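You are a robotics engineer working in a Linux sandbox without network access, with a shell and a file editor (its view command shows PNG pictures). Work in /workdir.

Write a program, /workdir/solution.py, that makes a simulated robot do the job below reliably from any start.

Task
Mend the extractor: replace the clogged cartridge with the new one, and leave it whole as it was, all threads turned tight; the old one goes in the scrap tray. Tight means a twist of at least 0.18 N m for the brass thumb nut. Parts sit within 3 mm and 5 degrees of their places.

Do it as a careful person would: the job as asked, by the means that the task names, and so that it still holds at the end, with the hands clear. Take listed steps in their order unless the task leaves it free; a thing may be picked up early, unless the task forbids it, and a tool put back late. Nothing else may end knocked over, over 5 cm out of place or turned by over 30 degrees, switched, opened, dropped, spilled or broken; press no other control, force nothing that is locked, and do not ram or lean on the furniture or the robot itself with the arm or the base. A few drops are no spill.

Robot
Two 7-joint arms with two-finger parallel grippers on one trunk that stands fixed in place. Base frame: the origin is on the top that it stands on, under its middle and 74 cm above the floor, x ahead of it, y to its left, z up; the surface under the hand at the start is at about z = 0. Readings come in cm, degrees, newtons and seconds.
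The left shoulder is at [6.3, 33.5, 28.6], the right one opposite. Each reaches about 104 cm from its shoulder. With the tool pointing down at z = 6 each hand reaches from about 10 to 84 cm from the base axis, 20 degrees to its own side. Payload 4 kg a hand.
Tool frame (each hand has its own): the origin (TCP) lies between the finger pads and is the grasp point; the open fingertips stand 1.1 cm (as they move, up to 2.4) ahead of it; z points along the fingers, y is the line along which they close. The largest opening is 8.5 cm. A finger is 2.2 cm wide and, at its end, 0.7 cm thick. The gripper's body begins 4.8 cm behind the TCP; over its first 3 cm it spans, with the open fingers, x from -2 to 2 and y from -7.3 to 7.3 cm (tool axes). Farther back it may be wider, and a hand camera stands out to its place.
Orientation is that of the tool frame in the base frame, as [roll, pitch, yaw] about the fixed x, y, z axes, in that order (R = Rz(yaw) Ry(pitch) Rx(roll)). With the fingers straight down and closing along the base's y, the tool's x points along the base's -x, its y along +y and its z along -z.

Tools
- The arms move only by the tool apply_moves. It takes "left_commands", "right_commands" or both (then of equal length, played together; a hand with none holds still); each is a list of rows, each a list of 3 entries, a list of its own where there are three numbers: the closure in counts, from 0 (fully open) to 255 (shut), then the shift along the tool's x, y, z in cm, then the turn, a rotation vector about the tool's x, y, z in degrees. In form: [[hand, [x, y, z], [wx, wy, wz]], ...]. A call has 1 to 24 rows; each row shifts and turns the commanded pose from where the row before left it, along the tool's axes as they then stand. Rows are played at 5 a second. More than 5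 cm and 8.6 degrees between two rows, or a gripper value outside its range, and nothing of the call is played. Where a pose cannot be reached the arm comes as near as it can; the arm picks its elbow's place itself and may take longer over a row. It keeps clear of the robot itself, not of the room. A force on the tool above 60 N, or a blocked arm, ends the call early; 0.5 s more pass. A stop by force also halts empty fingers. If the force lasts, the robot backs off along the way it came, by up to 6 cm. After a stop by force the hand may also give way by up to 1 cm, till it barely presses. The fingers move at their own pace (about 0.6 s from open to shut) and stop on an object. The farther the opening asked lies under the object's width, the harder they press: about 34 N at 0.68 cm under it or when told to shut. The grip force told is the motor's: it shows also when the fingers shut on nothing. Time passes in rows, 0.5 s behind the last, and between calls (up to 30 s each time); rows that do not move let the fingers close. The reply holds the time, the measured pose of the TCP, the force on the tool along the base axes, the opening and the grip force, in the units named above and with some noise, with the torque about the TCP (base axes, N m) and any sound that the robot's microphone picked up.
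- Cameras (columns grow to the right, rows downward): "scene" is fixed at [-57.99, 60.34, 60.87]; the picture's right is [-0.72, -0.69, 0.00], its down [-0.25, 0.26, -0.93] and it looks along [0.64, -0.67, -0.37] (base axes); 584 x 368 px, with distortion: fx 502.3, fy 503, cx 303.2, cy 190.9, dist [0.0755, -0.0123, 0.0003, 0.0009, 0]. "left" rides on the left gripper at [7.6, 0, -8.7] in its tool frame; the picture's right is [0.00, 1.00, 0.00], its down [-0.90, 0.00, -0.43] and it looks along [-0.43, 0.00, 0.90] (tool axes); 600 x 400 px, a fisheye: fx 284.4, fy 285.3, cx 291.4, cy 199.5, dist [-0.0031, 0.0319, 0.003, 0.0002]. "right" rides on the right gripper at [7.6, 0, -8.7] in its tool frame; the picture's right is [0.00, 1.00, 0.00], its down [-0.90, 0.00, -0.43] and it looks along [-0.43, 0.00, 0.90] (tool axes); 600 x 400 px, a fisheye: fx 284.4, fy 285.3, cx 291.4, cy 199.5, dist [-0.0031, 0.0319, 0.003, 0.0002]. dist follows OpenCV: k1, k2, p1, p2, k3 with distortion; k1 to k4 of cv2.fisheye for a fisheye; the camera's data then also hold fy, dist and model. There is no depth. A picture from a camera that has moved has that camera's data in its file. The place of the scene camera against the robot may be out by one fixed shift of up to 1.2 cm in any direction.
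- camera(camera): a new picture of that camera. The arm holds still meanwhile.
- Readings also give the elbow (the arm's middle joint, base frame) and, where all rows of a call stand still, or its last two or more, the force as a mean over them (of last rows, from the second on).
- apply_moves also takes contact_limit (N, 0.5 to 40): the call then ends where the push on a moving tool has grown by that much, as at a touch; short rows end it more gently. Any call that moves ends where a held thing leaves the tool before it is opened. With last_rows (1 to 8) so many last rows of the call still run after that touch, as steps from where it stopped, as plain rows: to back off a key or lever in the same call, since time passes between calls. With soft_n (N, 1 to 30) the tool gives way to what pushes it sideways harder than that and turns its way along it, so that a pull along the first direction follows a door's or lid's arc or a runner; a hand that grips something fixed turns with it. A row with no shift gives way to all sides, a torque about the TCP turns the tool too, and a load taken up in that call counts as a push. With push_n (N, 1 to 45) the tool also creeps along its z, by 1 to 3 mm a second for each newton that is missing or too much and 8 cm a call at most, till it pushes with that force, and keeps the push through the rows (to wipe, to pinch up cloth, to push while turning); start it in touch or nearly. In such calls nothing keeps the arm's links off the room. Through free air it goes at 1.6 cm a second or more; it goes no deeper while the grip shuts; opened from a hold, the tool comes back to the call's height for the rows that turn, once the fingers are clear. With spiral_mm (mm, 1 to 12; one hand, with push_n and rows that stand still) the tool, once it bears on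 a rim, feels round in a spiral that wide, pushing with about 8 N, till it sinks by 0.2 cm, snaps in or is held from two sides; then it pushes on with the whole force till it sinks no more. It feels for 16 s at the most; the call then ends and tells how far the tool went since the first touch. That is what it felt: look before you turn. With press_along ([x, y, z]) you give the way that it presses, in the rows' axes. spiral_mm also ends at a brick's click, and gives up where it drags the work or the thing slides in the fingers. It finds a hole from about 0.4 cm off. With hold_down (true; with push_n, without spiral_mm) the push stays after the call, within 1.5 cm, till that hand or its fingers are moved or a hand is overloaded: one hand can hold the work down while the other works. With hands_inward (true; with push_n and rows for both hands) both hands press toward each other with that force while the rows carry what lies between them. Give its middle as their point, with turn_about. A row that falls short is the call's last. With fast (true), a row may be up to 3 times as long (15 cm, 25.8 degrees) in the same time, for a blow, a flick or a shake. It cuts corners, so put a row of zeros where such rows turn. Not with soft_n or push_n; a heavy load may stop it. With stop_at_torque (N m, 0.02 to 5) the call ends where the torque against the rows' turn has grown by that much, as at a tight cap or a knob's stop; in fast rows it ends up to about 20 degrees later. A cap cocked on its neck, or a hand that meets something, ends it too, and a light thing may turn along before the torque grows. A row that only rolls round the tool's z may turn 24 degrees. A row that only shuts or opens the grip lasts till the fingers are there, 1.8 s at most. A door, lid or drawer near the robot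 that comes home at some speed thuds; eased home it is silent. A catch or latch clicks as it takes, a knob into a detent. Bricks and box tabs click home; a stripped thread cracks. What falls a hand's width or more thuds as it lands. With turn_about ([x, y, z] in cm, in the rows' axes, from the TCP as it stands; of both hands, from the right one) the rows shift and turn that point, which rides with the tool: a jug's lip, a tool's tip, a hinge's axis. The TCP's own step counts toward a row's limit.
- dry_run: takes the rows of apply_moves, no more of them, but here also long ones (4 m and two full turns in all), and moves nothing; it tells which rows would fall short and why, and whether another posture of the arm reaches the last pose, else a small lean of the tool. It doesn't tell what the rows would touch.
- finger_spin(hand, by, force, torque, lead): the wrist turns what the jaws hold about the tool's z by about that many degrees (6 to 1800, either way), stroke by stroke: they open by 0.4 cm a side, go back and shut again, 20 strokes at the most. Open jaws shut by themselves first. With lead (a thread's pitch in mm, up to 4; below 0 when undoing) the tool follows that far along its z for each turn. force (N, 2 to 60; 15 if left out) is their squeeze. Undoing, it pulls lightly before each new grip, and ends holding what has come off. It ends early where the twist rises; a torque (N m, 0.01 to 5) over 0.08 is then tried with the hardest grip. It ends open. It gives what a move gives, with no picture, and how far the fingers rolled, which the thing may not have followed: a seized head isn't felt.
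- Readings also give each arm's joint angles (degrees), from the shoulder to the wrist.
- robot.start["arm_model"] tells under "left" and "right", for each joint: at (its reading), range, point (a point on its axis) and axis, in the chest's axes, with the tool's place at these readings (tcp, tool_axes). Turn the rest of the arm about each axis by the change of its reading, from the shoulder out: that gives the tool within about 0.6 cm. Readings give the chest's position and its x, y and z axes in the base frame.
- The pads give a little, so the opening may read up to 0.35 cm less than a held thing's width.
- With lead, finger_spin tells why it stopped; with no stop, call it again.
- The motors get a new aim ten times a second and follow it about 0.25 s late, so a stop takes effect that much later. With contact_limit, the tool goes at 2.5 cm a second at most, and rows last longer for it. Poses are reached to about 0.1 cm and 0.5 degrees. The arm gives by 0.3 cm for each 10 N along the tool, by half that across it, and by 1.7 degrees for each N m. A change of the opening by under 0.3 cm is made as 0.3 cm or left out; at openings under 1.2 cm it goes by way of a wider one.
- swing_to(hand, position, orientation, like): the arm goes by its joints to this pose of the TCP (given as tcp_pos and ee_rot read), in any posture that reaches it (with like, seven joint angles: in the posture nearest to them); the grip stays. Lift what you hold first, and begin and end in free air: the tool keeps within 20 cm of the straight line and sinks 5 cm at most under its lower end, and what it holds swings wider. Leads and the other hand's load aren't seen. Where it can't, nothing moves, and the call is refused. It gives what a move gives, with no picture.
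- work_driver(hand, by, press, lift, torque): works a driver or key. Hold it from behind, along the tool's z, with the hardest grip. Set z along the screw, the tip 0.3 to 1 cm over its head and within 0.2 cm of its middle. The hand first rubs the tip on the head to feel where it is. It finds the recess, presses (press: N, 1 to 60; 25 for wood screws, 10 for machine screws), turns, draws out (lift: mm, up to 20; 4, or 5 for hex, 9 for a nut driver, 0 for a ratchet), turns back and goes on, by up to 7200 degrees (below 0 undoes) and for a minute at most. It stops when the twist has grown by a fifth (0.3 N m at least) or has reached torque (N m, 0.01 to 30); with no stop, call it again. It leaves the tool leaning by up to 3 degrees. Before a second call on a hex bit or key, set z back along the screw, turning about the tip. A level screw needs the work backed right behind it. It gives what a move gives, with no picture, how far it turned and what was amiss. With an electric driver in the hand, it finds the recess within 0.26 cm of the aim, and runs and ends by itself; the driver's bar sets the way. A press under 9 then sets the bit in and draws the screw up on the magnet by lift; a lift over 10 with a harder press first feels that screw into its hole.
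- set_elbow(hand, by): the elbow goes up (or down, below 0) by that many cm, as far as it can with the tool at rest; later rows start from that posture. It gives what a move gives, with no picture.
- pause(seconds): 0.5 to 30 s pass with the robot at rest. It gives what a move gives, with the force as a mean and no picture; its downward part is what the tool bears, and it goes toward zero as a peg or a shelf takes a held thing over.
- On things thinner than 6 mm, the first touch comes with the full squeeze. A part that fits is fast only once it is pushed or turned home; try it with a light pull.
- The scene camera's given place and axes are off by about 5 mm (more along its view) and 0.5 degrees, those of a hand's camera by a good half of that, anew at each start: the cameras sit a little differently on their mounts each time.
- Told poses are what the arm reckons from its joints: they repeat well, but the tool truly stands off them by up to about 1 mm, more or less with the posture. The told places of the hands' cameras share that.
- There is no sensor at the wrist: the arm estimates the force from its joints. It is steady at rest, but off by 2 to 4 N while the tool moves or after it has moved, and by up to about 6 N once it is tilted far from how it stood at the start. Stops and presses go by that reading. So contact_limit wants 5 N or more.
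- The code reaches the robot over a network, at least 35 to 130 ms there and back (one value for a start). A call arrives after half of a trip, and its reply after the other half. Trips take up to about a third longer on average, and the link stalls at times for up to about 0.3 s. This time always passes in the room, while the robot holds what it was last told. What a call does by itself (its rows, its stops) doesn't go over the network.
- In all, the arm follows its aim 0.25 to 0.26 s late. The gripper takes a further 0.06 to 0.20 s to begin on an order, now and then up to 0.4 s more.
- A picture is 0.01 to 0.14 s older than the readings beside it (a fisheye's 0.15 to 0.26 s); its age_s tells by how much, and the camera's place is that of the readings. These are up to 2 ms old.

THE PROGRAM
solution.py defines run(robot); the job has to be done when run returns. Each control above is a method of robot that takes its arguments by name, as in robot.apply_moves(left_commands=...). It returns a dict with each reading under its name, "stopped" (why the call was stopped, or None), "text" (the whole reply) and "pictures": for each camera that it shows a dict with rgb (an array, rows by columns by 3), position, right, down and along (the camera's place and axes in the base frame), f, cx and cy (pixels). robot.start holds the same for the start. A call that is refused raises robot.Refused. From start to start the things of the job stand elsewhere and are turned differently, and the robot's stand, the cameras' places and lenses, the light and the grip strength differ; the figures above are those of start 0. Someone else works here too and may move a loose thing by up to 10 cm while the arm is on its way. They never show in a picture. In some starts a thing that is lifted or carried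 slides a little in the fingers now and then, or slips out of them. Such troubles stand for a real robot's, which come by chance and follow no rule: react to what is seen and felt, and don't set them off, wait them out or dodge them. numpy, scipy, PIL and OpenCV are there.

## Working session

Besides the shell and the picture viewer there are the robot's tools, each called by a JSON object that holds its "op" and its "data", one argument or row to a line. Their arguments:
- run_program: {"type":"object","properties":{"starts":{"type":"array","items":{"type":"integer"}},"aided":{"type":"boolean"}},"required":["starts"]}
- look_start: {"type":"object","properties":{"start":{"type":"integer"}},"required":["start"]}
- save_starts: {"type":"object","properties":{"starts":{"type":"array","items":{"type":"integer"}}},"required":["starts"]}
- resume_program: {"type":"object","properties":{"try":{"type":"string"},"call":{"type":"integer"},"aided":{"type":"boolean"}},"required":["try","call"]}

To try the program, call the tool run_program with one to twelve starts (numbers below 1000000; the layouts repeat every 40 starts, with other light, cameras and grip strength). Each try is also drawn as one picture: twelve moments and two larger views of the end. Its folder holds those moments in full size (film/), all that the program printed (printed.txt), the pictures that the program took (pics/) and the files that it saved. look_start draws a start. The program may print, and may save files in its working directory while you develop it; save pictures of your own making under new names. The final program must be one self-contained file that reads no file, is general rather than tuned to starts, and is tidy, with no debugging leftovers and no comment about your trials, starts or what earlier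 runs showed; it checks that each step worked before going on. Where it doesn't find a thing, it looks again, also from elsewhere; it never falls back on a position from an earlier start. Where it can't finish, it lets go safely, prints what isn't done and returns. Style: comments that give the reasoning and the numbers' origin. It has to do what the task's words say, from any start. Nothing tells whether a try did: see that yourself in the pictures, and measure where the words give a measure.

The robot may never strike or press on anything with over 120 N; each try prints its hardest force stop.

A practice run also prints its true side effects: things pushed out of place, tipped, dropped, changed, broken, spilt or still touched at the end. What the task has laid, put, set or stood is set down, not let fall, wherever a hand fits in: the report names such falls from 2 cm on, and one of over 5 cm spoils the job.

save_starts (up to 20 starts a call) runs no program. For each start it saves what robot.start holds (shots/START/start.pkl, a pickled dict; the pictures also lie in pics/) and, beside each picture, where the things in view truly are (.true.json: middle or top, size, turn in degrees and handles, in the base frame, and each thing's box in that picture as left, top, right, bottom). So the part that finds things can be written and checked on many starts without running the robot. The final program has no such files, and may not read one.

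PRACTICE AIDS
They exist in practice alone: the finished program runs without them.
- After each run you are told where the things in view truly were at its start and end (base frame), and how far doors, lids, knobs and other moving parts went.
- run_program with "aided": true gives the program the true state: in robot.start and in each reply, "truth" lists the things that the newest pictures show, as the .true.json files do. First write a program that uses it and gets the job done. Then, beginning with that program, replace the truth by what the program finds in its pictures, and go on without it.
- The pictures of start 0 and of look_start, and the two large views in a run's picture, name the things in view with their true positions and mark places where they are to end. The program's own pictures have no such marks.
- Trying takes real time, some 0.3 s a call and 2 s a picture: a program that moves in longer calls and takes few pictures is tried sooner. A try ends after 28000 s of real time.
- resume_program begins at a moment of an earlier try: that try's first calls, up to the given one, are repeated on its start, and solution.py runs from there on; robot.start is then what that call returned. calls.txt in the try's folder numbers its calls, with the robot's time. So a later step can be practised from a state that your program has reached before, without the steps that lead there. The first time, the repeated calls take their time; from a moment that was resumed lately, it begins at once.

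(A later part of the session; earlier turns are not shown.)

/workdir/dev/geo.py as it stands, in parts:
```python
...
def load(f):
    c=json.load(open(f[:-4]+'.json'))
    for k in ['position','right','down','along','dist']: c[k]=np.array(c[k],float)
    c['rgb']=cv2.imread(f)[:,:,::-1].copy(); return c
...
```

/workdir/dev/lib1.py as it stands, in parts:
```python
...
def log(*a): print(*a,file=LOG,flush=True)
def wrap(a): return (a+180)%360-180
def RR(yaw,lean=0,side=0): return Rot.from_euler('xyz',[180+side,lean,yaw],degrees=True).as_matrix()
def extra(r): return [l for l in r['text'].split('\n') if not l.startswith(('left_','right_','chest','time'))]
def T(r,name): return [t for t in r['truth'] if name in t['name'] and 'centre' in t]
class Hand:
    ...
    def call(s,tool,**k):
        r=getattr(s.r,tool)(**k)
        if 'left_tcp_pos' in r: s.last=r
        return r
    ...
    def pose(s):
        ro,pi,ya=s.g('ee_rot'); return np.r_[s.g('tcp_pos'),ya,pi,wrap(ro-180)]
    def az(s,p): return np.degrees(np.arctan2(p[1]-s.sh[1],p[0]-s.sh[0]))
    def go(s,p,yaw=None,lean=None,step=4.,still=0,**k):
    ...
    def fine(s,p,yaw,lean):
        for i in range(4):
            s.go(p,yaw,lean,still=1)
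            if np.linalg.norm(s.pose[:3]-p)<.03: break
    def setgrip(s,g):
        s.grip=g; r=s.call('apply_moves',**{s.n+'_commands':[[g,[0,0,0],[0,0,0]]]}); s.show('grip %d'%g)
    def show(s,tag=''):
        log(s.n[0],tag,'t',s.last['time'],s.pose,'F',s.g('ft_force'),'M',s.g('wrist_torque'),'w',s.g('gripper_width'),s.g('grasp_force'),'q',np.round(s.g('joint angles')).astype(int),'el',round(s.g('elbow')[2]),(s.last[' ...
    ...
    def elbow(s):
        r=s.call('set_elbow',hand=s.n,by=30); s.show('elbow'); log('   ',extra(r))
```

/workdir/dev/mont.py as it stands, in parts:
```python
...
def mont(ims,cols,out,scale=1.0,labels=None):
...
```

```bash
cd /workdir && for s in 25 26 4 12; do echo == $s; grep -A2 "spin\|twist" runs/013_start$s/log.txt | grep -v "^--\|go err" | sed 's/M \[[^,]*,[^,]*,/Mz[/' | cut -c1-220; done
```

```text
== 25
r spin t 92.0 [  25.1   -39.25    8.99 -108.5     0.     -3.9 ] F [-1.5, 0.2, 0.9] Mz[ -0.09] w 3.8 0.1 q [ -68   73 -106  142   63   86  175] el 42 
    ['fingers rolled: -810.0', 'strokes: 5']
   T [([25.0, -20.8, 7.0], -90.0, 0), ([25.0, -39.2, 7.2], 5.0, 0)]
r spin t 163.8 [  25.04  -39.22    9.17 -108.6    -0.6    -2.6 ] F [0.2, 1.5, -0.5] Mz[ -0.3] w 3.76 0.1 q [ -68   69 -105  144   64   82  175] el 44 
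    ['fingers rolled: -720.0', 'strokes: 5']
   T [([25.0, -20.8, 7.0], -90.0, 0), ([25.0, -39.2, 7.4], 4.0, 0)]
r spin t 233.3 [  25.1   -39.19    9.95 -108.2    -0.6    -2.6 ] F [-0.1, 0.8, -0.4] Mz[ -0.17] w 2.44 32.5 q [ -68   70 -107  143   62   84  175] el 44 it has come off its thread and is still held
    ['fingers rolled: -720.0', 'strokes: 5', 'stopped: it has come off its thread and is still held']
   T [([25.0, -20.8, 7.0], -90.0, 0), ([25.0, -39.2, 8.1], 5.0, 4)]
r spin t 326.1 [ 25.1  -39.27   9.05  71.6    0.4    4.4 ] F [0.2, 0.0, 0.9] Mz[ -0.27] w 3.69 0.1 q [  32   80  122  145  -53   98 -169] el 36 
    ['fingers rolled: 990.0', 'strokes: 6']
   T [([25.0, -20.8, 7.0], -90.0, 0), ([25.0, -39.2, 7.3], -176.0, 0)]
r spin t 372.9 [ 25.12 -39.37   8.96 105.9   -3.1    2.4 ] F [-0.6, -1.1, 0.7] Mz[ -0.26] w 2.48 33.0 q [  26   86  129  146  -51  107 -126] el 31 the arm has no room for the strokes
    ['fingers rolled: 96.0', 'strokes: 6', 'stopped: the arm has no room for the strokes']
   T [([25.0, -20.8, 7.0], -90.0, 0), ([25.0, -39.2, 7.3], 83.0, 0)]
r spin t 373.9 [ 25.12 -39.37   8.96 106.    -3.1    2.3 ] F [-0.7, -1.1, 0.8] Mz[ -0.26] w 2.48 33.0 q [  26   86  129  146  -51  107 -126] el 31 the wrist has no room to roll
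    ['fingers rolled: 0.0', 'strokes: 0', 'stopped: the wrist has no room to roll']
   T [([25.0, -20.8, 7.0], -90.0, 0), ([25.0, -39.2, 7.3], 83.0, 0)]
r twist t 386.8 [ 25.12 -39.37   8.96 106.    -3.1    2.1 ] F [-1.7, -1.6, 0.8] Mz[ -0.25] w 2.48 32.5 q [  26   86  128  146  -51  107 -126] el 31 
r twist t 388.1 [ 25.12 -39.37   8.96 106.    -3.1    2.1 ] F [-0.4, -0.2, -0.1] Mz[ -0.31] w 2.48 33.0 q [  26   86  128  146  -51  107 -126] el 31 
r twist t 389.6 [ 25.12 -39.37   8.96 105.9   -3.1    2.1 ] F [-1.3, 1.3, 1.0] Mz[ -0.38] w 2.48 32.6 q [  26   86  128  146  -51  107 -126] el 31 
r twist t 390.9 [ 25.12 -39.37   8.96 105.9   -3.1    2.1 ] F [-1.7, -0.6, 1.3] Mz[ -0.34] w 2.48 33.0 q [  26   86  128  146  -51  107 -126] el 31 
r twist t 392.3 [ 25.12 -39.37   8.96 106.    -3.1    2.2 ] F [-1.0, -1.3, 0.2] Mz[ -0.27] w 2.48 32.4 q [  26   86  128  146  -51  107 -126] el 31 
r twist t 393.7 [ 25.12 -39.37   8.96 106.    -3.1    2.1 ] F [-1.1, -1.0, -0.2] Mz[ -0.22] w 2.48 32.9 q [  26   86  128  146  -51  107 -126] el 31 
r twist t 395.1 [ 25.12 -39.37   8.96 106.    -3.1    2.  ] F [-1.1, -1.1, 0.2] Mz[ -0.27] w 2.48 31.8 q [  26   86  128  146  -51  107 -126] el 31 
r twist t 396.5 [ 25.12 -39.37   8.96 106.    -3.1    2.  ] F [-1.4, -1.3, 0.0] Mz[ -0.26] w 2.48 32.8 q [  26   86  129  146  -51  107 -126] el 31 
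r twist t 397.9 [ 25.12 -39.37   8.96 106.    -3.1    2.  ] F [-1.4, -1.4, -0.2] Mz[ -0.24] w 2.48 32.7 q [  26   86  129  146  -51  107 -126] el 31 
r twist t 399.3 [ 25.12 -39.37   8.96 106.    -3.1    2.  ] F [-1.4, -1.3, 0.0] Mz[ -0.25] w 2.48 33.0 q [  26   86  128  146  -51  107 -126] el 31 
r grip 130 t 400.5 [ 25.13 -39.36   8.96 106.    -2.8    2.4 ] F [0.3, -0.6, 0.1] Mz[ -0.28] w 4.16 0.0 q [  26   86  129  146  -51  107 -126] el 31 
r open t 400.5 [ 25.13 -39.36   8.96 106.    -2.8    2.4 ] F [0.3, -0.6, 0.1] Mz[ -0.28] w 4.16 0.0 q [  26   86  129  146  -51  107 -126] el 31 
== 26
l spin t 97.4 [ 24.92 -39.12   8.95  84.7    5.7   -2.6 ] F [0.7, 0.5, 0.6] Mz[ 0.15] w 3.89 0.1 q [  78   71   16   24  -15   80 -157] el 42 
    ['fingers rolled: -760.0', 'strokes: 7']
   T [([25.0, -20.8, 7.0], -90.0, 0), ([25.0, -39.2, 7.2], -72.0, 0)]
l spin t 167.1 [ 24.92 -39.14   9.04  84.7    5.2   -2.3 ] F [-0.1, -0.4, 0.5] Mz[ 0.11] w 3.74 0.0 q [  77   72   12   20  -11   82 -158] el 41 
    ['fingers rolled: -720.0', 'strokes: 5']
   T [([25.0, -20.8, 7.0], -90.0, 0), ([25.0, -39.2, 7.4], -72.0, 0)]
l spin t 238.4 [ 24.96 -39.1    9.31  85.1    4.2   -2.2 ] F [0.8, 0.0, 0.4] Mz[ -0.05] w 3.74 0.2 q [  76   74    9   15   -8   86 -159] el 40 
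    ['fingers rolled: -720.0', 'strokes: 5']
   T [([25.0, -20.8, 7.0], -90.0, 0), ([25.0, -39.2, 7.6], -72.0, 0)]
l spin t 295.8 [ 25.02 -39.24   9.3  -74.1   -5.    -0.5 ] F [-0.1, -0.4, 0.5] Mz[ 0.02] w 3.71 0.1 q [75 74 -2 15  1 85 -1] el 40 it turns too hard, or the strokes slip, at about 0.76 N m
    ['fingers rolled: -171.0', 'strokes: 6', 'stopped: it turns too hard, or the strokes slip, at about 0.76 N m']
   T [([25.0, -20.8, 7.0], -90.0, 0), ([25.0, -39.2, 7.6], -73.0, 0)]
l spin t 315.5 [ 24.27 -39.69  10.49 -75.5   -6.1    0.  ] F [0.4, 0.1, 0.7] Mz[ 0.09] w 0.0 29.3 q [76 73 -2 16  2 85  0] el 41 the jaws are shut, and hold nothing
    ['fingers rolled: 0.0', 'strokes: 0', 'stopped: the jaws are shut, and hold nothing']
   T [([25.0, -20.8, 7.0], -90.0, 0), ([27.5, -46.3, 0.8], 145.0, 180)]
l spin t 317.6 [ 24.27 -39.69  10.49 -75.5   -6.1    0.  ] F [0.4, 0.1, 0.7] Mz[ 0.08] w 0.0 29.6 q [76 73 -2 16  2 85  0] el 41 the jaws are shut, and hold nothing
    ['fingers rolled: 0.0', 'strokes: 0', 'stopped: the jaws are shut, and hold nothing']
   T [([25.0, -20.8, 7.0], -90.0, 0), ([27.5, -46.3, 0.8], 145.0, 180)]
l twist t 326.7 [ 24.95 -39.02   8.82 -75.9   -6.1   -0.1 ] F [-1.4, -0.6, 0.3] Mz[ 0.24] w 0.5 39.1 q [75 71 -2 23  2 79  0] el 42 
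l twist t 328.1 [ 24.94 -39.03   8.82 -77.1   -6.     0.2 ] F [-0.8, 0.3, 1.5] Mz[ 0.25] w 0.58 38.5 q [75 71 -2 23  2 80  2] el 42 
l twist t 329.4 [ 24.95 -39.03   8.82 -77.9   -6.     0.1 ] F [0.5, 0.5, 0.7] Mz[ 0.31] w 0.58 38.7 q [75 71 -2 23  2 80  2] el 42 
l twist t 330.8 [ 24.95 -39.03   8.82 -79.    -6.     0.1 ] F [0.7, 1.7, 0.7] Mz[ 0.23] w 0.58 39.0 q [75 71 -2 23  2 80  4] el 42 
l twist t 332.1 [ 24.94 -39.02   8.82 -80.3   -6.4    0.4 ] F [1.8, 0.6, 0.3] Mz[ 0.22] w 0.58 39.0 q [75 71 -2 25  2 78  5] el 42 
l twist t 333.5 [ 24.94 -39.03   8.82 -80.9   -6.4    0.6 ] F [0.3, 1.6, 0.1] Mz[ 0.25] w 0.58 39.3 q [75 71 -2 25  2 78  5] el 42 
l twist t 334.8 [ 24.95 -39.02   8.82 -82.2   -6.5    0.5 ] F [-2.1, -1.2, 0.3] Mz[ 0.19] w 0.58 38.5 q [74 71 -3 25  2 78  7] el 43 
l twist t 336.2 [ 24.94 -39.03   8.82 -83.    -6.4    0.7 ] F [-1.3, 0.1, -0.1] Mz[ 0.18] w 0.58 38.6 q [75 71 -3 25  2 78  7] el 42 
l twist t 337.5 [ 24.94 -39.04   8.82 -84.2   -6.4    0.9 ] F [-2.6, -0.3, -0.1] Mz[ 0.15] w 0.58 38.9 q [75 71 -3 25  3 78  8] el 42 
l twist t 338.9 [ 24.95 -39.04   8.82 -85.1   -6.4    0.8 ] F [-0.7, 0.6, 0.1] Mz[ 0.11] w 0.58 38.6 q [74 71 -3 25  3 78  9] el 42 
l grip 130 t 339.8 [ 25.05 -38.97   8.84 -85.7   -6.2    1.3 ] F [1.8, -0.5, 0.1] Mz[ 0.07] w 4.25 0.1 q [75 71 -3 24  3 78 10] el 42 
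l open t 339.8 [ 25.05 -38.97   8.84 -85.7   -6.2    1.3 ] F [1.8, -0.5, 0.1] Mz[ 0.07] w 4.25 0.1 q [75 71 -3 24  3 78 10] el 42 
== 4
l spin t 104.8 [ 30.05   5.77   9.09 171.5   -0.6   -0.1 ] F [-1.8, -1.2, -0.6] Mz[ 0.04] w 3.91 0.0 q [  89   38   59  121  -45   48 -173] el 61 
    ['fingers rolled: -940.0', 'strokes: 6']
   T [([30.0, 24.2, 7.0], -90.0, 0), ([30.0, 5.8, 7.2], 131.0, 0)]
l spin t 175.0 [ 30.06   5.78   9.25 171.5   -0.3    0.4 ] F [0.3, -0.3, -1.6] Mz[ -0.01] w 3.95 0.1 q [  87   36   56  121  -43   46 -175] el 62 
    ['fingers rolled: -720.0', 'strokes: 5']
   T [([30.0, 24.2, 7.0], -90.0, 0), ([30.0, 5.8, 7.4], 137.0, 0)]
l spin t 259.3 [29.99  5.69  9.82 52.    1.2   0.  ] F [-1.2, -0.7, -1.5] Mz[ 0.02] w 2.58 41.9 q [ 66  27  25 120 -21  37 -79] el 66 it has come off its thread and is still held
    ['fingers rolled: -596.0', 'strokes: 7', 'stopped: it has come off its thread and is still held']
   T [([30.0, 24.2, 7.0], -90.0, 0), ([30.0, 5.8, 8.1], -4.0, 0)]
l spin t 363.1 [30.    5.78  9.09 91.    1.1   0.4 ] F [-0.3, -1.0, -1.1] Mz[ 0.13] w 3.76 0.0 q [  4  48 -68 119  56  55 165] el 57 
    ['fingers rolled: 940.0', 'strokes: 6']
   T [([30.0, 24.2, 7.0], -90.0, 0), ([30.0, 5.8, 7.3], 24.0, 0)]
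l spin t 422.5 [30.05  5.81  8.82 90.4   0.9   0.9 ] F [0.3, -1.5, -1.8] Mz[ 0.1] w 3.76 0.1 q [  3  50 -70 118  58  57 165] el 56 
    ['fingers rolled: 720.0', 'strokes: 5']
   T [([30.0, 24.2, 7.0], -90.0, 0), ([30.0, 5.8, 7.1], 23.0, 0)]
l spin t 492.1 [ 30.04   5.77   8.65 170.3   -1.1    0.7 ] F [1.0, -0.2, -0.5] Mz[ 0.12] w 3.65 0.1 q [ 11  40 -53 118  44  45  99] el 61 the twist at the wrist rose to the torque asked for
    ['fingers rolled: 637.0', 'strokes: 6', 'stopped: the twist at the wrist rose to the torque asked for']
   T [([30.0, 24.2, 7.0], -90.0, 0), ([30.0, 5.8, 6.9], -165.0, 0)]
l spin t 515.2 [ 30.05   5.75   8.63 142.4   -0.5    0.7 ] F [0.8, -1.6, -0.2] Mz[ -0.05] w 3.69 0.1 q [  8  43 -59 118  50  49 121] el 60 
    ['fingers rolled: 90.0', 'strokes: 3']
   T [([30.0, 24.2, 7.0], -90.0, 0), ([30.0, 5.8, 6.9], -166.0, 0)]
l twist t 525.2 [ 29.99   5.77   8.81 -50.2    0.2    0.4 ] F [0.9, -1.4, -0.4] Mz[ -0.24] w 2.47 41.8 q [ 39  28 -13 119  12  34 -10] el 66 
l twist t 526.6 [ 29.99   5.76   8.8  -50.9    0.2    0.4 ] F [-0.1, -0.9, 0.3] Mz[ -0.05] w 2.47 41.9 q [ 39  28 -14 119  12  34 -10] el 66 
l twist t 527.9 [ 29.99   5.76   8.79 -51.9    0.3    0.2 ] F [-0.4, 0.4, -0.3] Mz[ 0.19] w 2.47 42.5 q [ 38  28 -14 119  12  34  -9] el 66 
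l twist t 529.3 [ 29.99   5.76   8.78 -52.6    0.3    0.2 ] F [-0.5, 0.5, 1.1] Mz[ 0.29] w 2.43 42.2 q [ 38  28 -14 119  12  34  -8] el 66 
l twist t 530.6 [ 30.     5.76   8.78 -53.3    0.3    0.2 ] F [-0.9, 0.4, 0.3] Mz[ 0.38] w 2.43 41.5 q [ 38  28 -14 119  12  34  -8] el 66 
l twist t 532.0 [ 30.     5.76   8.77 -54.4    0.3    0.2 ] F [0.5, -1.0, -0.8] Mz[ 0.27] w 2.47 42.3 q [ 38  28 -15 119  13  34  -7] el 66 
l twist t 533.3 [ 30.     5.76   8.76 -55.4    0.2    0.2 ] F [0.5, -0.4, -1.3] Mz[ 0.31] w 2.47 42.1 q [ 37  28 -15 119  13  34  -6] el 66 
l twist t 534.6 [ 30.     5.76   8.76 -56.3    0.2    0.3 ] F [0.0, -0.9, -2.1] Mz[ 0.45] w 2.47 41.7 q [ 37  28 -15 119  13  34  -6] el 66 
l twist t 536.0 [ 30.     5.76   8.76 -57.1    0.2    0.3 ] F [0.2, -0.2, -1.3] Mz[ 0.65] w 2.47 42.0 q [ 37  28 -15 119  14  34  -5] el 66 
l grip 130 t 537.1 [ 29.99   5.75   8.77 -57.7    0.2    0.3 ] F [1.8, -0.7, -1.2] Mz[ 0.05] w 4.14 0.1 q [ 37  28 -16 119  14  34  -4] el 66 
l open t 537.1 [ 29.99   5.75   8.77 -57.7    0.2    0.3 ] F [1.8, -0.7, -1.2] Mz[ 0.05] w 4.14 0.1 q [ 37  28 -16 119  14  34  -4] el 66 
== 12
r spin t 103.4 [ 29.99  15.77   9.17 -96.9   -0.3    0.6 ] F [1.0, -1.6, 1.8] Mz[ -0.08] w 3.74 0.1 q [ 37  56 -54  82  48  67 165] el 52 
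    ['fingers rolled: -920.0', 'strokes: 6']
   T [([30.0, 34.2, 7.0], -90.0, 0), ([30.0, 15.8, 7.2], 106.0, 0)]
r spin t 173.2 [ 30.    15.73   9.34 -97.     0.5    0.4 ] F [0.4, 1.1, 1.0] Mz[ -0.12] w 3.74 0.0 q [ 36  57 -56  82  49  67 164] el 52 
    ['fingers rolled: -720.0', 'strokes: 5']
   T [([30.0, 34.2, 7.0], -90.0, 0), ([30.0, 15.8, 7.4], 105.0, 0)]
r spin t 225.5 [ 30.01  15.69   9.99 -97.2    0.9   -0.2 ] F [1.2, 1.5, 0.0] Mz[ -0.16] w 2.45 37.1 q [ 35  56 -57  82  49  67 164] el 52 it has come off its thread and is still held
    ['fingers rolled: -540.0', 'strokes: 4', 'stopped: it has come off its thread and is still held']
   T [([30.0, 34.2, 7.0], -90.0, 0), ([30.0, 15.7, 8.0], -75.0, 0)]
r spin t 325.4 [  29.94   15.71    9.32 -136.2     0.6    -0.1 ] F [1.5, -0.8, 1.0] Mz[ -0.02] w 3.74 0.0 q [  85   48   38   85  -32   58 -175] el 57 
    ['fingers rolled: 920.0', 'strokes: 6']
   T [([30.0, 34.2, 7.0], -90.0, 0), ([30.0, 15.8, 7.3], -114.0, 0)]
r spin t 384.9 [  30.01   15.8     9.08 -136.3     0.7     0.4 ] F [1.4, 0.1, 1.7] Mz[ -0.16] w 3.74 0.0 q [  85   48   38   84  -32   58 -176] el 57 
    ['fingers rolled: 720.0', 'strokes: 5']
   T [([30.0, 34.2, 7.0], -90.0, 0), ([30.0, 15.8, 7.1], -114.0, 0)]
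r spin t 451.9 [29.96 15.75  9.    4.7  -1.3   0.4 ] F [-0.6, -1.0, 0.6] Mz[ -0.05] w 3.71 0.1 q [ 65  43   2  84   0  51 -59] el 59 it turns too hard, or the strokes slip, at about 0.72 N m
    ['fingers rolled: 540.0', 'strokes: 6', 'stopped: it turns too hard, or the strokes slip, at about 0.72 N m']
   T [([30.0, 34.2, 7.0], -90.0, 0), ([30.0, 15.8, 6.9], 44.0, 0)]
r spin t 460.2 [ 29.94  15.8    8.97 -85.     0.4    1.3 ] F [-0.2, 0.9, 0.8] Mz[ -0.09] w 3.92 0.1 q [  79   45   25   85  -21   54 -133] el 58 
    ['fingers rolled: 90.0', 'strokes: 2']
   T [([30.0, 34.2, 7.0], -90.0, 0), ([30.0, 15.8, 6.9], 43.0, 0)]
r twist t 473.5 [30.03 15.83  8.83 63.4   0.    0.  ] F [0.9, 0.4, -0.7] Mz[ 0.33] w 2.48 36.4 q [ 56  45 -14  82  12  54 -10] el 58 
r twist t 474.9 [30.03 15.83  8.83 62.5   0.   -0.1 ] F [0.6, 0.3, -0.8] Mz[ 0.47] w 2.48 37.0 q [ 56  45 -14  82  12  54 -11] el 58 
r twist t 476.4 [30.03 15.83  8.82 61.4   0.   -0.1 ] F [0.8, 0.8, -1.1] Mz[ 0.5] w 2.48 37.2 q [ 56  45 -14  83  12  54 -12] el 58 
r twist t 477.8 [30.03 15.83  8.82 60.5   0.   -0.2 ] F [0.3, -1.0, -0.6] Mz[ 0.2] w 2.52 36.5 q [ 56  45 -13  82  12  54 -12] el 58 
r twist t 479.2 [30.03 15.83  8.81 59.6   0.   -0.2 ] F [0.6, 0.6, -1.1] Mz[ 0.43] w 2.52 36.8 q [ 56  45 -13  82  12  54 -13] el 58 
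r twist t 480.7 [30.03 15.83  8.8  58.4   0.   -0.3 ] F [0.6, 1.0, -0.9] Mz[ 0.38] w 2.52 36.6 q [ 57  45 -13  82  12  54 -14] el 58 
r twist t 482.1 [30.03 15.83  8.79 57.5   0.1  -0.4 ] F [1.1, 0.4, -0.7] Mz[ 0.35] w 2.52 37.3 q [ 57  45 -12  82  11  54 -15] el 58 
r twist t 484.3 [30.01 15.81  8.77 56.3   0.1  -0.3 ] F [1.3, 0.8, -0.4] Mz[ 0.17] w 2.52 36.9 q [ 57  45 -12  82  11  54 -16] el 58 
r twist t 485.8 [30.   15.8   8.76 55.4   0.1  -0.2 ] F [1.7, 1.3, -3.4] Mz[ 0.23] w 2.55 37.3 q [ 57  45 -12  82  11  54 -16] el 58 
r twist t 487.2 [30.   15.79  8.76 54.4   0.1  -0.1 ] F [1.2, 0.2, -2.7] Mz[ 0.22] w 2.55 37.0 q [ 57  45 -12  82  10  54 -17] el 58 
r grip 130 t 489.2 [30.01 15.8   8.81 53.8   0.1  -0.1 ] F [0.8, 0.1, 1.2] Mz[ -0.01] w 4.23 0.0 q [ 57  45 -12  82  10  54 -18] el 58 
r open t 489.2 [30.01 15.8   8.81 53.8   0.1  -0.1 ] F [0.8, 0.1, 1.2] Mz[ -0.01] w 4.23 0.0 q [ 57  45 -12  82  10  54 -18] el 58 
```

```bash
cd /workdir && cat > dev/e10.py <<'EOF'
def run(robot):
    L,R=Hand(robot,'left'),Hand(robot,'right')
    E=np.array(T(robot.start,'grille')[0]['centre']); C=T(robot.start,'new')[0]['centre']
    key=int(round(C[0]*10))
    arm,side,lean,off={180:(R,1,0,(.2,0)),179:(R,-1,8,(0,.2)),148:(L,-1,-12,(0,0)),286:(L,-1,0,(-.2,-.2))}[key]
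    other=L if arm is R else R
    for h in (L,R):
        p=h.pose; h.go([p[0]-3,p[1],37])
    other.go([30,other.sg*(60 if E[1]*other.sg>0 else 33),38],other.sg*30,0); other.elbow()
    N=np.array([E[0],E[1]+9.2*side,7.0]); yaw=arm.az(N)
    arm.go([34,N[1],36],0,0); arm.elbow()
    def at(z,y=yaw,o=(0,0)): return np.r_[N[0]+o[0],N[1]+o[1],z]-1.8*RR(y,lean)[:,2]
    def nut():
        r=arm.call('camera',camera=arm.n); n=min(T(r,'nut'),key=lambda t:np.linalg.norm(np.array(t['centre'])-N)); log('   N',n['centre'],n['yaw'],n['tilt']); return n
    def turn(z,y1,**k):
        a=arm.pose; y0=y1+wrap(a[3]-y1); n=int(np.ceil(abs(y1-y0)/8.3)) or 1
        P=[a]+[np.r_[at(z,y),y,lean,0] for y in np.linspace(y0,y1,n+1)[1:]]
        rows=[[arm.grip,[0,0,0],[0,0,0]]]+[[arm.grip,(RR(*u[3:]).T@(v[:3]-u[:3])).tolist(),Rot.from_matrix(RR(*u[3:]).T@RR(*v[3:])).as_rotvec(degrees=True).tolist()] for u,v in zip(P,P[1:])]
        if n==1: rows=rows[:1]
        try: r=arm.call('apply_moves',**{arm.n+'_commands':rows},**k)
        except robot.Refused as e: log('refused',e); raise
        arm.show('turn %d z %.2f dz %.2f'%(arm.grip,z,arm.pose[2]-at(z)[2]))
        if abs(wrap(arm.pose[3]-y1))>2: log('   ',extra(r))
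        return r
    arm.grip=150
    arm.go(at(18),yaw,lean); arm.elbow(); arm.go(at(10),yaw,lean); arm.fine(at(9.5),yaw,lean); nut(); arm.go(at(7),yaw,lean,step=1); arm.fine(at(7),yaw,lean)
    H=55 if lean==0 else 45
    z=7.0; tot=0
    for i in range(34):
        arm.grip=150; turn(z,yaw-H)
        z+=.1*2*H/360; tot+=2*H
        arm.grip=255; turn(z,yaw+H,stop_at_torque=.55)
        if tot>1900:
            nut(); p=arm.pose; arm.go(p[:3]+[0,0,.35],still=2); rise=arm.pose[2]-p[2]; log('pull',tot,rise); nut()
            if rise>.26: break
        elif i in (0,1,8): nut()
    print('off after',tot,arm.last['time'])
    p=arm.pose; arm.go(p[:3]+[0,0,2]); nut()
    arm.go(at(10),yaw,lean); arm.elbow(); arm.fine(at(9),yaw,lean)
    n=nut(); c=np.array(n['centre'])-[N[0],N[1],9]; log('in hand',c)
    o=np.array(off)-c[:2]
    arm.fine(at(8.6-c[2],yaw,o),yaw,lean)
    r=arm.go(at(7.2-c[2],yaw,o),yaw,lean,step=.1,contact_limit=6); n=nut()
    if n['centre'][2]>7.9:
        r=arm.call('apply_moves',**{arm.n+'_commands':[[255,[0,0,0],[0,0,0]]]*5},push_n=8,spiral_mm=4,press_along=(RR(yaw,lean).T@[0,0,-1]).tolist()); arm.show('spiral'); print(extra(r)); n=nut(); print(n['centre'],n['tilt'])
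    z=7.6; tot=0
    for i in range(34):
        arm.grip=150; turn(z,yaw+H)
        z-=.1*2*H/360; tot+=2*H
        arm.grip=255; r=turn(z,yaw-H,stop_at_torque=.3)
        if i in (0,1,8) or r['stopped']: nut()
        if r['stopped']:
            def mean(): return np.mean([arm.call('pause',seconds=.5)[arm.n+'_wrist_torque'][2] for i in range(6)])
            m1=mean(); arm.setgrip(150); m0=mean(); log('twist',m1,m0); print('stop',tot,round(m1-m0,2),nut()['centre'])
            if tot>2000: break
    arm.setgrip(130); arm.go(at(14)); nut()
EOF
cat dev/lib1.py dev/e10.py > solution.py
```

```text
(no output)
```

{"op": "run_program", "data": {
  "starts": [17,25,26,4],
  "aided": true
}}

```text
start 17: the program ran to its end; ended at 393 s after 159 calls; force stops 0; side effects: none; picture: runs/014_start17/film.png
truly, at the start (base frame, cm): new cartridge middle [18.0, 0.0, 1.5], turned 26.0 degrees; blue prefilter middle [30.0, -25.0, 4.5], turned -90.0 degrees; black grille middle [30.0, -25.0, 6.9], turned -90.0 degrees; brass thumb nut middle [30.0, -15.8, 7.0], turned -90.0 degrees; brass thumb nut middle [30.0, -34.2, 7.0], turned -90.0 degrees; scrap tray top [21.2, -52.7, 0.4], turned -109.0 degrees; blue paint jar middle [68.0, -56.0, 5.1], turned -106.0 degrees; red paint jar middle [50.0, 11.0, 5.1], turned -74.0 degrees; leaflet middle [61.1, -24.3, 13.3], turned -85.0 degrees; scrap tray middle [21.2, -52.7, 1.5], turned -109.0 degrees; green paint jar middle [38.0, -85.0, 5.1], turned -79.0 degrees; dried pour middle [59.0, -77.0, 0.9], turned -93.0 degrees; orange paint jar middle [68.0, 8.0, 5.1], turned -110.0 degrees
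truly, at the end (base frame, cm): new cartridge middle [18.0, 0.0, 1.5], turned 26.0 degrees; blue prefilter middle [30.0, -25.0, 4.5], turned -90.0 degrees; black grille middle [30.0, -25.0, 6.9], turned -90.0 degrees; brass thumb nut middle [30.0, -15.8, 6.9], turned -87.0 degrees; brass thumb nut middle [30.0, -34.2, 7.0], turned -90.0 degrees; scrap tray top [21.2, -52.7, 0.4], turned -109.0 degrees; leaflet middle [61.1, -24.3, 13.3], turned -85.0 degrees; blue paint jar middle [24.0, 37.0, 5.1], turned -102.0 degrees; purple paint jar middle [40.0, 36.0, 5.1], turned -100.0 degrees; red paint jar middle [50.0, 11.0, 5.1], turned -74.0 degrees; scrap tray middle [21.2, -52.7, 1.5], turned -109.0 degrees
off after 2200 186.1
["right joints allow a turn about the tool's z of: [250.0, -250.0]", 'the right tool went since the first touch: [-0.3, 0.02, -0.67]', 'stopped in row 5 (right hand): it sank and bears again, or is held from two sides; the commanded pose is now the measured one']
[30.0, -15.8, 7.6] 0
stop 1870 0.01 [30.0, -15.8, 7.0]
stop 2200 -0.03 [30.0, -15.8, 6.9]

start 25: the program ran to its end; ended at 418 s after 194 calls; force stops 0; side effects: none; picture: runs/014_start25/film.png
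truly, at the start (base frame, cm): new cartridge middle [17.9, -11.7, 1.5], turned -20.0 degrees; blue prefilter middle [25.0, -30.0, 4.5], turned -90.0 degrees; black grille middle [25.0, -30.0, 6.9], turned -90.0 degrees; brass thumb nut middle [25.0, -20.8, 7.0], turned -90.0 degrees; brass thumb nut middle [25.0, -39.2, 7.0], turned -90.0 degrees; scrap tray top [21.8, -58.4, 0.4], turned -103.0 degrees; blue paint jar middle [63.0, -61.0, 5.1], turned -106.0 degrees; red paint jar middle [45.0, 6.0, 5.1], turned -74.0 degrees; scrap tray middle [21.8, -58.4, 1.5], turned -103.0 degrees; orange paint jar middle [63.0, 3.0, 5.1], turned -110.0 degrees; leaflet middle [52.0, -29.6, 13.3], turned -70.0 degrees; dried pour middle [54.0, -82.0, 0.9], turned -93.0 degrees; green paint jar middle [33.0, -90.0, 5.1], turned -79.0 degrees
truly, at the end (base frame, cm): new cartridge middle [17.9, -11.7, 1.5], turned -20.0 degrees; blue prefilter middle [25.0, -30.0, 4.5], turned -90.0 degrees; black grille middle [25.0, -30.0, 6.9], turned -90.0 degrees; brass thumb nut middle [25.0, -20.8, 7.0], turned -90.0 degrees; brass thumb nut middle [25.0, -39.2, 7.0], turned 91.0 degrees; scrap tray top [21.8, -58.4, 0.4], turned -103.0 degrees; scrap tray middle [21.8, -58.4, 1.5], turned -103.0 degrees; leaflet middle [52.0, -29.6, 13.3], turned -70.0 degrees; purple paint jar middle [35.0, 31.0, 5.1], turned -100.0 degrees; blue paint jar middle [19.0, 32.0, 5.1], turned -102.0 degrees; blue paint jar middle [63.0, -61.0, 5.1], turned -106.0 degrees
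off after 2160 199.8
["right joints allow a turn about the tool's z of: [280.0, -280.0]", 'the right tool went since the first touch: [-0.03, -0.16, -0.58]', 'stopped in row 5 (right hand): it sank and bears again, or is held from two sides; the commanded pose is now the measured one']
[25.0, -39.2, 7.6] 0
stop 360 -0.02 [25.0, -39.2, 7.5]
stop 1980 -0.02 [25.0, -39.2, 7.0]
stop 2070 0.01 [25.0, -39.2, 7.0]

start 26: the program ran to its end; ended at 402 s after 172 calls; force stops 0; side effects: none; picture: runs/014_start26/film.png
truly, at the start (base frame, cm): new cartridge middle [14.8, -8.2, 1.5], turned 46.0 degrees; blue prefilter middle [25.0, -30.0, 4.5], turned -90.0 degrees; black grille middle [25.0, -30.0, 6.9], turned -90.0 degrees; brass thumb nut middle [25.0, -20.8, 7.0], turned -90.0 degrees; brass thumb nut middle [25.0, -39.2, 7.0], turned -90.0 degrees; scrap tray top [10.5, -60.4, 0.4], turned -129.0 degrees; blue paint jar middle [63.0, -61.0, 5.1], turned -106.0 degrees; red paint jar middle [45.0, 6.0, 5.1], turned -74.0 degrees; dried pour middle [54.0, -82.0, 0.9], turned -93.0 degrees; orange paint jar middle [63.0, 3.0, 5.1], turned -110.0 degrees; leaflet middle [55.0, -25.4, 13.3], turned -89.0 degrees; green paint jar middle [33.0, -90.0, 5.1], turned -79.0 degrees; scrap tray middle [10.5, -60.4, 1.5], turned -129.0 degrees
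truly, at the end (base frame, cm): new cartridge middle [14.8, -8.2, 1.5], turned 46.0 degrees; blue prefilter middle [25.0, -30.0, 4.5], turned -90.0 degrees; black grille middle [25.0, -30.0, 6.9], turned -90.0 degrees; brass thumb nut middle [25.0, -20.8, 7.0], turned -90.0 degrees; brass thumb nut middle [25.0, -39.2, 6.9], turned 9.0 degrees; scrap tray top [10.5, -60.4, 0.4], turned -129.0 degrees; scrap tray middle [10.5, -60.4, 1.5], turned -129.0 degrees; leaflet middle [55.0, -25.4, 13.3], turned -89.0 degrees; green paint jar middle [33.0, -90.0, 5.1], turned -79.0 degrees
off after 2340 199.1
stop 2250 -0.07 [25.0, -39.2, 6.9]

start 4: the program ran to its end; ended at 391 s after 148 calls; force stops 0; side effects: none; picture: runs/014_start4/film.png
truly, at the start (base frame, cm): new cartridge middle [28.6, 51.6, 1.5], turned -150.0 degrees; blue prefilter middle [30.0, 15.0, 4.5], turned -90.0 degrees; black grille middle [30.0, 15.0, 6.9], turned -90.0 degrees; brass thumb nut middle [30.0, 24.2, 7.0], turned -90.0 degrees; brass thumb nut middle [30.0, 5.8, 7.0], turned -90.0 degrees; scrap tray top [27.0, -20.9, 0.4], turned -100.0 degrees; leaflet middle [52.3, 13.7, 13.3], turned -88.0 degrees; red paint jar middle [50.0, 51.0, 5.1], turned -74.0 degrees; orange paint jar middle [68.0, 48.0, 5.1], turned -110.0 degrees; purple paint jar middle [40.0, 76.0, 5.1], turned -100.0 degrees; blue paint jar middle [68.0, -16.0, 5.1], turned -106.0 degrees; dried pour middle [63.0, 70.0, 0.9], turned -95.0 degrees
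truly, at the end (base frame, cm): new cartridge middle [28.6, 51.6, 1.5], turned -150.0 degrees; blue prefilter middle [30.0, 15.0, 4.5], turned -90.0 degrees; black grille middle [30.0, 15.0, 6.9], turned -90.0 degrees; brass thumb nut middle [30.0, 24.2, 7.0], turned -90.0 degrees; brass thumb nut middle [30.0, 5.8, 6.9], turned -73.0 degrees; scrap tray top [27.0, -20.9, 0.4], turned -100.0 degrees; leaflet middle [52.3, 13.7, 13.3], turned -88.0 degrees; scrap tray middle [27.0, -20.9, 1.5], turned -100.0 degrees; green paint jar middle [38.0, -45.0, 5.1], turned -79.0 degrees; yellow paint jar middle [23.0, -47.0, 5.1], turned -85.0 degrees
off after 2200 185.2
["left joints allow a turn about the tool's z of: [240.0, -240.0]", 'the left tool went since the first touch: [0.3, 0.26, -0.61]', 'stopped in row 5 (left hand): it sank and bears again, or is held from two sides; the commanded pose is now the measured one']
[30.0, 5.8, 7.6] 0
stop 2200 -0.01 [30.0, 5.8, 6.9]
```

```bash
cd /workdir && f(){ sed 's/M \[[^,]*,[^,]*,/Mz[/' | cut -c1-190; }; grep "turn\|pull\|N \|twist" runs/014_start17/log.txt | f | sed -n '2,8p;40,60p' ; echo; grep "turn\|pull\|N \|twist" runs/014_start17/log.txt | f | tail -14;  echo 25;  grep "turn\|pull\|N \|twist" runs/014_start25/log.txt | f | tail -14; echo 26; grep "pull\|N " runs/014_start26/log.txt | f | head -16; grep "turn 255" runs/014_start26/log.txt | f | sed -n '22,27p'
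```

```text
r turn 150 z 7.00 dz -0.03 t 27.0 [ 30.   -15.76   8.77 -19.5   -0.3    0.3 ] F [0.3, 0.8, 3.2] Mz[ 0.06] w 3.52 0.1 q [ 41  21   7 132  -6  26 -49] el 68 
r turn 255 z 7.03 dz -0.03 t 30.8 [ 30.   -15.84   8.8   91.2    0.1    0.  ] F [-1.8, 2.7, 2.2] Mz[ 0.07] w 2.48 38.4 q [ 16  24 -24 131  20  29  35] el 67 
   N [30.0, -15.8, 7.0] 22.0 0
r turn 150 z 7.03 dz 0.02 t 34.6 [ 29.95 -15.79   8.85 -19.5    0.1    0.2 ] F [-1.6, 0.4, 2.7] Mz[ 0.07] w 3.56 0.0 q [ 40  21   7 132  -6  27 -49] el 68 
r turn 255 z 7.06 dz 0.01 t 38.6 [ 30.   -15.89   8.87  90.8    0.3    0.1 ] F [-2.7, 0.9, 1.4] Mz[ 0.09] w 2.65 39.3 q [ 16  24 -24 131  20  29  34] el 67 
   N [30.0, -15.8, 7.0] 132.0 0
r turn 150 z 7.06 dz -0.00 t 42.4 [ 30.07 -15.71   8.86 -19.8   -0.1    0.3 ] F [-1.5, 0.7, -0.1] Mz[ -0.15] w 3.52 0.0 q [ 41  21   7 132  -6  27 -49] el 68 
r turn 255 z 7.55 dz -0.01 t 165.9 [ 30.01 -15.85   9.34  90.6    0.4   -0.1 ] F [-1.3, 1.1, 2.1] Mz[ 0.1] w 2.65 39.1 q [ 16  23 -25 131  20  30  34] el 68 
   N [30.0, -15.8, 7.5] 133.0 0
pull 1980 0.0
   N [30.0, -15.8, 7.5] 133.0 0
r turn 150 z 7.55 dz 0.33 t 171.4 [ 29.99 -15.78   9.68 -19.5    0.3    0.3 ] F [-1.3, 2.1, 2.0] Mz[ 0.13] w 3.52 0.0 q [ 39  20   5 131  -4  29 -50] el 68 
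r turn 255 z 7.58 dz 0.34 t 175.8 [ 30.   -15.87   9.72  90.7    0.3   -0.1 ] F [-1.2, -2.0, 10.0] Mz[ -0.03] w 2.44 38.9 q [ 15  22 -26 130  20  31  34] el 68 
   N [30.0, -15.8, 7.5] -112.0 0
pull 2090 0.0
   N [30.0, -15.8, 7.5] -112.0 0
r turn 150 z 7.58 dz 0.07 t 180.9 [ 30.01 -15.67   9.45 -19.6    0.3    0.  ] F [-0.9, 1.2, 0.8] Mz[ -0.11] w 3.47 0.0 q [ 39  20   5 131  -4  29 -51] el 68 
r turn 255 z 7.61 dz -0.00 t 184.9 [ 29.95 -15.84   9.41  90.7    0.1   -0.3 ] F [-0.3, 0.7, 2.4] Mz[ 0.1] w 2.65 38.9 q [ 15  23 -26 131  20  30  34] el 67 
   N [30.0, -15.8, 7.6] -2.0 0
pull 2200 0.34999999999999964
   N [29.9, -15.8, 7.9] -2.0 0
   N [30.0, -15.8, 9.9] -2.0 0
   N [30.0, -15.7, 8.9] -57.0 0
   N [30.3, -15.8, 8.1] -56.0 1
   N [30.0, -15.8, 7.6] -57.0 0
r turn 150 z 7.60 dz 0.05 t 204.1 [ 30.01 -15.82   9.45  90.6    0.2   -0.1 ] F [-1.0, 2.0, 3.7] Mz[ -0.02] w 3.52 0.0 q [ 14  23 -28 131  22  30  32] el 67 
r turn 255 z 7.57 dz -0.04 t 207.8 [ 30.04 -15.85   9.33 -19.7   -0.1    0.2 ] F [2.2, -1.9, 2.3] Mz[ 0.0] w 2.48 39.0 q [ 38  20   3 132  -2  28 -52] el 68 
   N [30.0, -15.8, 7.5] -176.0 0

   N [30.0, -15.8, 7.0] -152.0 0
twist 0.18333333333333332 0.16833333333333333
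   N [30.0, -15.8, 7.0] -152.0 0
r turn 150 z 7.08 dz 0.03 t 358.0 [ 30.04 -15.78   8.91  90.7    0.1   -0.3 ] F [-1.3, 1.6, 2.6] Mz[ -0.05] w 3.47 0.1 q [ 16  24 -25 131  21  29  33] el 67 
r turn 255 z 7.05 dz 0.01 t 362.1 [ 30.05 -15.83   8.86 -19.3    0.     0.1 ] F [3.2, -0.4, 3.0] Mz[ -0.04] w 2.44 38.8 q [ 40  21   6 132  -5  27 -50] el 68 
r turn 150 z 7.05 dz 0.02 t 365.9 [ 29.92 -15.85   8.87  90.7    0.1    0.3 ] F [-0.9, -0.3, 0.8] Mz[ 0.1] w 3.56 0.1 q [ 15  24 -26 131  21  29  34] el 67 
r turn 255 z 7.02 dz 0.02 t 369.7 [ 30.   -15.82   8.84 -19.6    0.     0.  ] F [-0.9, -2.8, 5.8] Mz[ 0.17] w 2.65 38.1 q [ 40  21   6 132  -5  27 -50] el 68 
r turn 150 z 7.02 dz -0.01 t 373.9 [ 30.01 -15.66   8.81  90.7   -0.2    0.  ] F [-0.6, 1.9, 3.2] Mz[ 0.0] w 3.52 0.0 q [ 15  24 -26 131  21  29  33] el 67 
r turn 255 z 6.99 dz -0.03 t 377.4 [ 30.13 -15.77   8.76  25.6   -0.2    0.1 ] F [-0.4, 3.1, 0.4] Mz[ -0.26] w 2.44 38.7 q [ 30  22  -7 132   6  27 -16] el 68 stopped in row 10 (right hand):
    ["right joints allow a turn about the tool's z of: [240.0, -260.0]", 'stopped in row 10 (right hand): the torque grew by the amount asked; the commanded pose is now the measured one']
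   N [30.0, -15.8, 6.9] -87.0 0
twist -0.041666666666666664 -0.013333333333333334
   N [30.0, -15.8, 6.9] -87.0 0
   N [30.0, -15.8, 6.9] -87.0 0
25
r turn 255 z 7.07 dz -0.07 t 374.5 [ 25.11 -39.44   8.79 -63.3    8.2    0.  ] F [3.0, 3.7, 0.1] Mz[ -0.01] w 2.64 33.0 q [-15  17  14 142 -18  29 -18] el 69 
r turn 150 z 7.07 dz -0.01 t 377.7 [ 25.27 -39.11   8.85  27.3    7.9    0.2 ] F [-0.5, -1.3, 0.0] Mz[ -0.24] w 3.52 0.0 q [-12  17  -2 142  12  28  27] el 69 
r turn 255 z 7.05 dz 0.02 t 380.9 [ 25.22 -39.37   8.85 -38.6    8.     0.  ] F [0.0, 1.2, -0.2] Mz[ -0.01] w 2.64 33.4 q [-14  18  10 141 -10  30  -6] el 69 stopped in row 10 (right hand): 
    ["right joints allow a turn about the tool's z of: [270.0, -300.0]", 'stopped in row 10 (right hand): the torque grew by the amount asked; the commanded pose is now the measured one']
   N [25.0, -39.2, 7.0] 149.0 0
twist -0.028333333333333335 -0.005
   N [25.0, -39.2, 7.0] 149.0 0
r turn 150 z 7.05 dz -0.03 t 397.7 [ 25.26 -39.09   8.8   27.     8.     0.2 ] F [1.1, 0.1, 0.0] Mz[ -0.31] w 3.52 0.0 q [-12  17  -2 142  11  28  27] el 69 
r turn 255 z 7.02 dz -0.02 t 401.2 [ 25.24 -39.34   8.79 -30.8    7.9   -0.1 ] F [0.5, 0.5, -0.7] Mz[ 0.06] w 2.56 32.5 q [-14  18   8 141  -7  30  -2] el 69 stopped in row 9 (right hand): t
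    ["right joints allow a turn about the tool's z of: [270.0, -290.0]", 'stopped in row 9 (right hand): the torque grew by the amount asked; the commanded pose is now the measured one']
   N [25.0, -39.2, 7.0] 91.0 0
twist 0.09166666666666666 0.07833333333333335
   N [25.0, -39.2, 7.0] 91.0 0
   N [25.0, -39.2, 7.0] 91.0 0
26
   N [25.0, -39.2, 7.0] -90.0 0
   N [25.0, -39.2, 7.0] -6.0 0
   N [25.0, -39.2, 7.0] 84.0 0
   N [25.0, -39.2, 7.2] -6.0 0
   N [25.0, -39.2, 7.5] 83.0 0
pull 1980 0.0
   N [25.0, -39.2, 7.5] 83.0 0
   N [25.0, -39.2, 7.5] 172.0 0
pull 2070 0.0
   N [25.0, -39.2, 7.5] 172.0 0
   N [25.0, -39.2, 7.5] -98.0 0
pull 2160 0.009999999999999787
   N [25.0, -39.2, 7.5] -98.0 0
   N [25.0, -39.2, 7.6] -8.0 0
pull 2250 0.03999999999999915
   N [25.0, -39.2, 7.6] -8.0 0
l turn 255 z 7.55 dz 0.14 t 166.2 [ 24.59 -38.97   9.45 -30.3  -12.     0.  ] F [0.7, 1.3, 2.6] Mz[ 0.04] w 2.45 39.2 q [ 81  67   9  32   0  73 -48] el 45 
l turn 255 z 7.58 dz 0.26 t 173.8 [ 24.65 -39.     9.6  -30.4  -12.    -0.1 ] F [-0.7, 0.8, 4.8] Mz[ 0.05] w 2.45 39.0 q [ 81  67   9  32   1  73 -48] el 45 
l turn 255 z 7.60 dz 0.03 t 182.0 [ 24.6  -38.99   9.39 -30.5  -11.9    0.1 ] F [1.1, 1.8, 0.0] Mz[ 0.1] w 2.45 38.9 q [ 81  68   8  31   1  73 -48] el 44 
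l turn 255 z 7.63 dz 0.27 t 189.9 [ 24.63 -38.99   9.66 -30.4  -11.9   -0.2 ] F [-0.7, 0.7, 4.0] Mz[ 0.04] w 2.45 39.0 q [ 81  67   8  31   2  73 -48] el 45 
l turn 255 z 7.65 dz 0.03 t 197.9 [ 24.65 -39.     9.44 -30.3  -12.2    0.3 ] F [1.4, 0.1, 1.5] Mz[ 0.02] w 2.45 39.4 q [ 81  68   8  31   2  74 -49] el 44 
l turn 255 z 7.57 dz -0.03 t 220.6 [  25.22  -38.82    9.31 -120.3   -12.      0.1 ] F [-1.4, -0.5, -0.8] Mz[ 0.15] w 2.45 38.8 q [ 67  69 -18  31   8  73  46] el 44 
```

```bash
cd /workdir && cat > dev/c1.py <<'EOF'
import sys; sys.path.insert(0,'dev')
from geo import *; from mont import mont
ims=[];lab=[]
for s in range(40):
    c=load(f'shots/{s}/pics/000_right.png'); ims.append(c['rgb'][:,:,::-1]); lab.append(s)
mont(ims,8,'dev/m1.png',0.38,lab)
for s in range(40):
  o=[]
  for h in ['left','right']:
    c=load(f'shots/{s}/pics/000_{h}.png'); I=c['rgb'].astype(float)[:300].reshape(-1,3)
    I=I[I.sum(1)>150]; a=np.log((I[:,0]+1)/(I[:,1]+1)); b=np.log((I[:,2]+1)/(I[:,1]+1))
    m=(a>.15)&(b<-.2)
    H,xa,xb=np.histogram2d(a[m],b[m],[np.arange(0,1,.02),np.arange(-1.2,0,.02)]); i,j=np.unravel_index(H.argmax(),H.shape)
    k=(abs(a-xa[i]-.01)<.05)&(abs(b-xb[j]-.01)<.1)
    o.append('%.2f %.2f G%3d n%2d%%'%(xa[i]+.01,xb[j]+.01,np.median(I[k,1]),100*k.mean()))
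  print(s,' | '.join(o),end='\n' if s%2 else '   ||   ')
EOF
python3 dev/c1.py
```

```text
0 0.29 -0.37 G117 n34% | 0.33 -0.47 G101 n40%   ||   1 0.25 -0.35 G130 n33% | 0.31 -0.41 G113 n35%
2 0.25 -0.33 G121 n18% | 0.33 -0.43 G101 n32%   ||   3 0.33 -0.47 G 95 n36% | 0.31 -0.41 G106 n35%
4 0.23 -0.39 G145 n34% | 0.21 -0.35 G137 n24%   ||   5 0.27 -0.43 G139 n46% | 0.27 -0.41 G147 n39%
6 0.27 -0.43 G119 n42% | 0.31 -0.49 G112 n39%   ||   7 0.23 -0.35 G129 n31% | 0.17 -0.33 G143 n47%
8 0.31 -0.39 G107 n23% | 0.37 -0.51 G109 n41%   ||   9 0.27 -0.35 G124 n25% | 0.27 -0.37 G107 n36%
10 0.33 -0.41 G 99 n43% | 0.29 -0.41 G112 n52%   ||   11 0.27 -0.43 G121 n25% | 0.25 -0.45 G130 n35%
12 0.35 -0.53 G 93 n41% | 0.33 -0.49 G 98 n43%   ||   13 0.31 -0.45 G142 n44% | 0.35 -0.51 G120 n45%
14 0.25 -0.35 G129 n35% | 0.25 -0.33 G151 n42%   ||   15 0.31 -0.49 G 95 n33% | 0.35 -0.55 G 92 n31%
16 0.31 -0.41 G106 n40% | 0.29 -0.43 G104 n37%   ||   17 0.25 -0.37 G117 n35% | 0.31 -0.43 G 99 n45%
18 0.29 -0.47 G107 n35% | 0.31 -0.47 G112 n47%   ||   19 0.29 -0.41 G 98 n32% | 0.29 -0.41 G115 n35%
20 0.33 -0.43 G121 n50% | 0.31 -0.45 G113 n48%   ||   21 0.31 -0.41 G120 n39% | 0.31 -0.41 G114 n48%
22 0.31 -0.43 G112 n33% | 0.37 -0.51 G109 n37%   ||   23 0.33 -0.41 G 96 n36% | 0.27 -0.37 G108 n41%
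24 0.25 -0.33 G138 n31% | 0.27 -0.41 G124 n42%   ||   25 0.19 -0.33 G117 n28% | 0.33 -0.47 G 94 n40%
26 0.29 -0.41 G125 n29% | 0.31 -0.37 G122 n45%   ||   27 0.37 -0.49 G 91 n36% | 0.33 -0.49 G 94 n43%
28 0.25 -0.39 G164 n39% | 0.23 -0.33 G133 n44%   ||   29 0.33 -0.45 G115 n20% | 0.35 -0.51 G101 n33%
30 0.23 -0.41 G 98 n35% | 0.31 -0.51 G100 n37%   ||   31 0.25 -0.39 G134 n40% | 0.29 -0.45 G 98 n41%
32 0.27 -0.37 G110 n30% | 0.31 -0.45 G104 n43%   ||   33 0.29 -0.43 G127 n33% | 0.33 -0.51 G116 n38%
34 0.27 -0.39 G110 n35% | 0.31 -0.45 G106 n38%   ||   35 0.27 -0.37 G108 n29% | 0.23 -0.31 G110 n23%
36 0.27 -0.41 G126 n25% | 0.31 -0.47 G117 n36%   ||   37 0.27 -0.45 G145 n47% | 0.31 -0.47 G123 n43%
38 0.35 -0.45 G108 n16% | 0.31 -0.41 G 96 n27%   ||   39 0.27 -0.39 G129 n28% | 0.31 -0.45 G108 n39%
```

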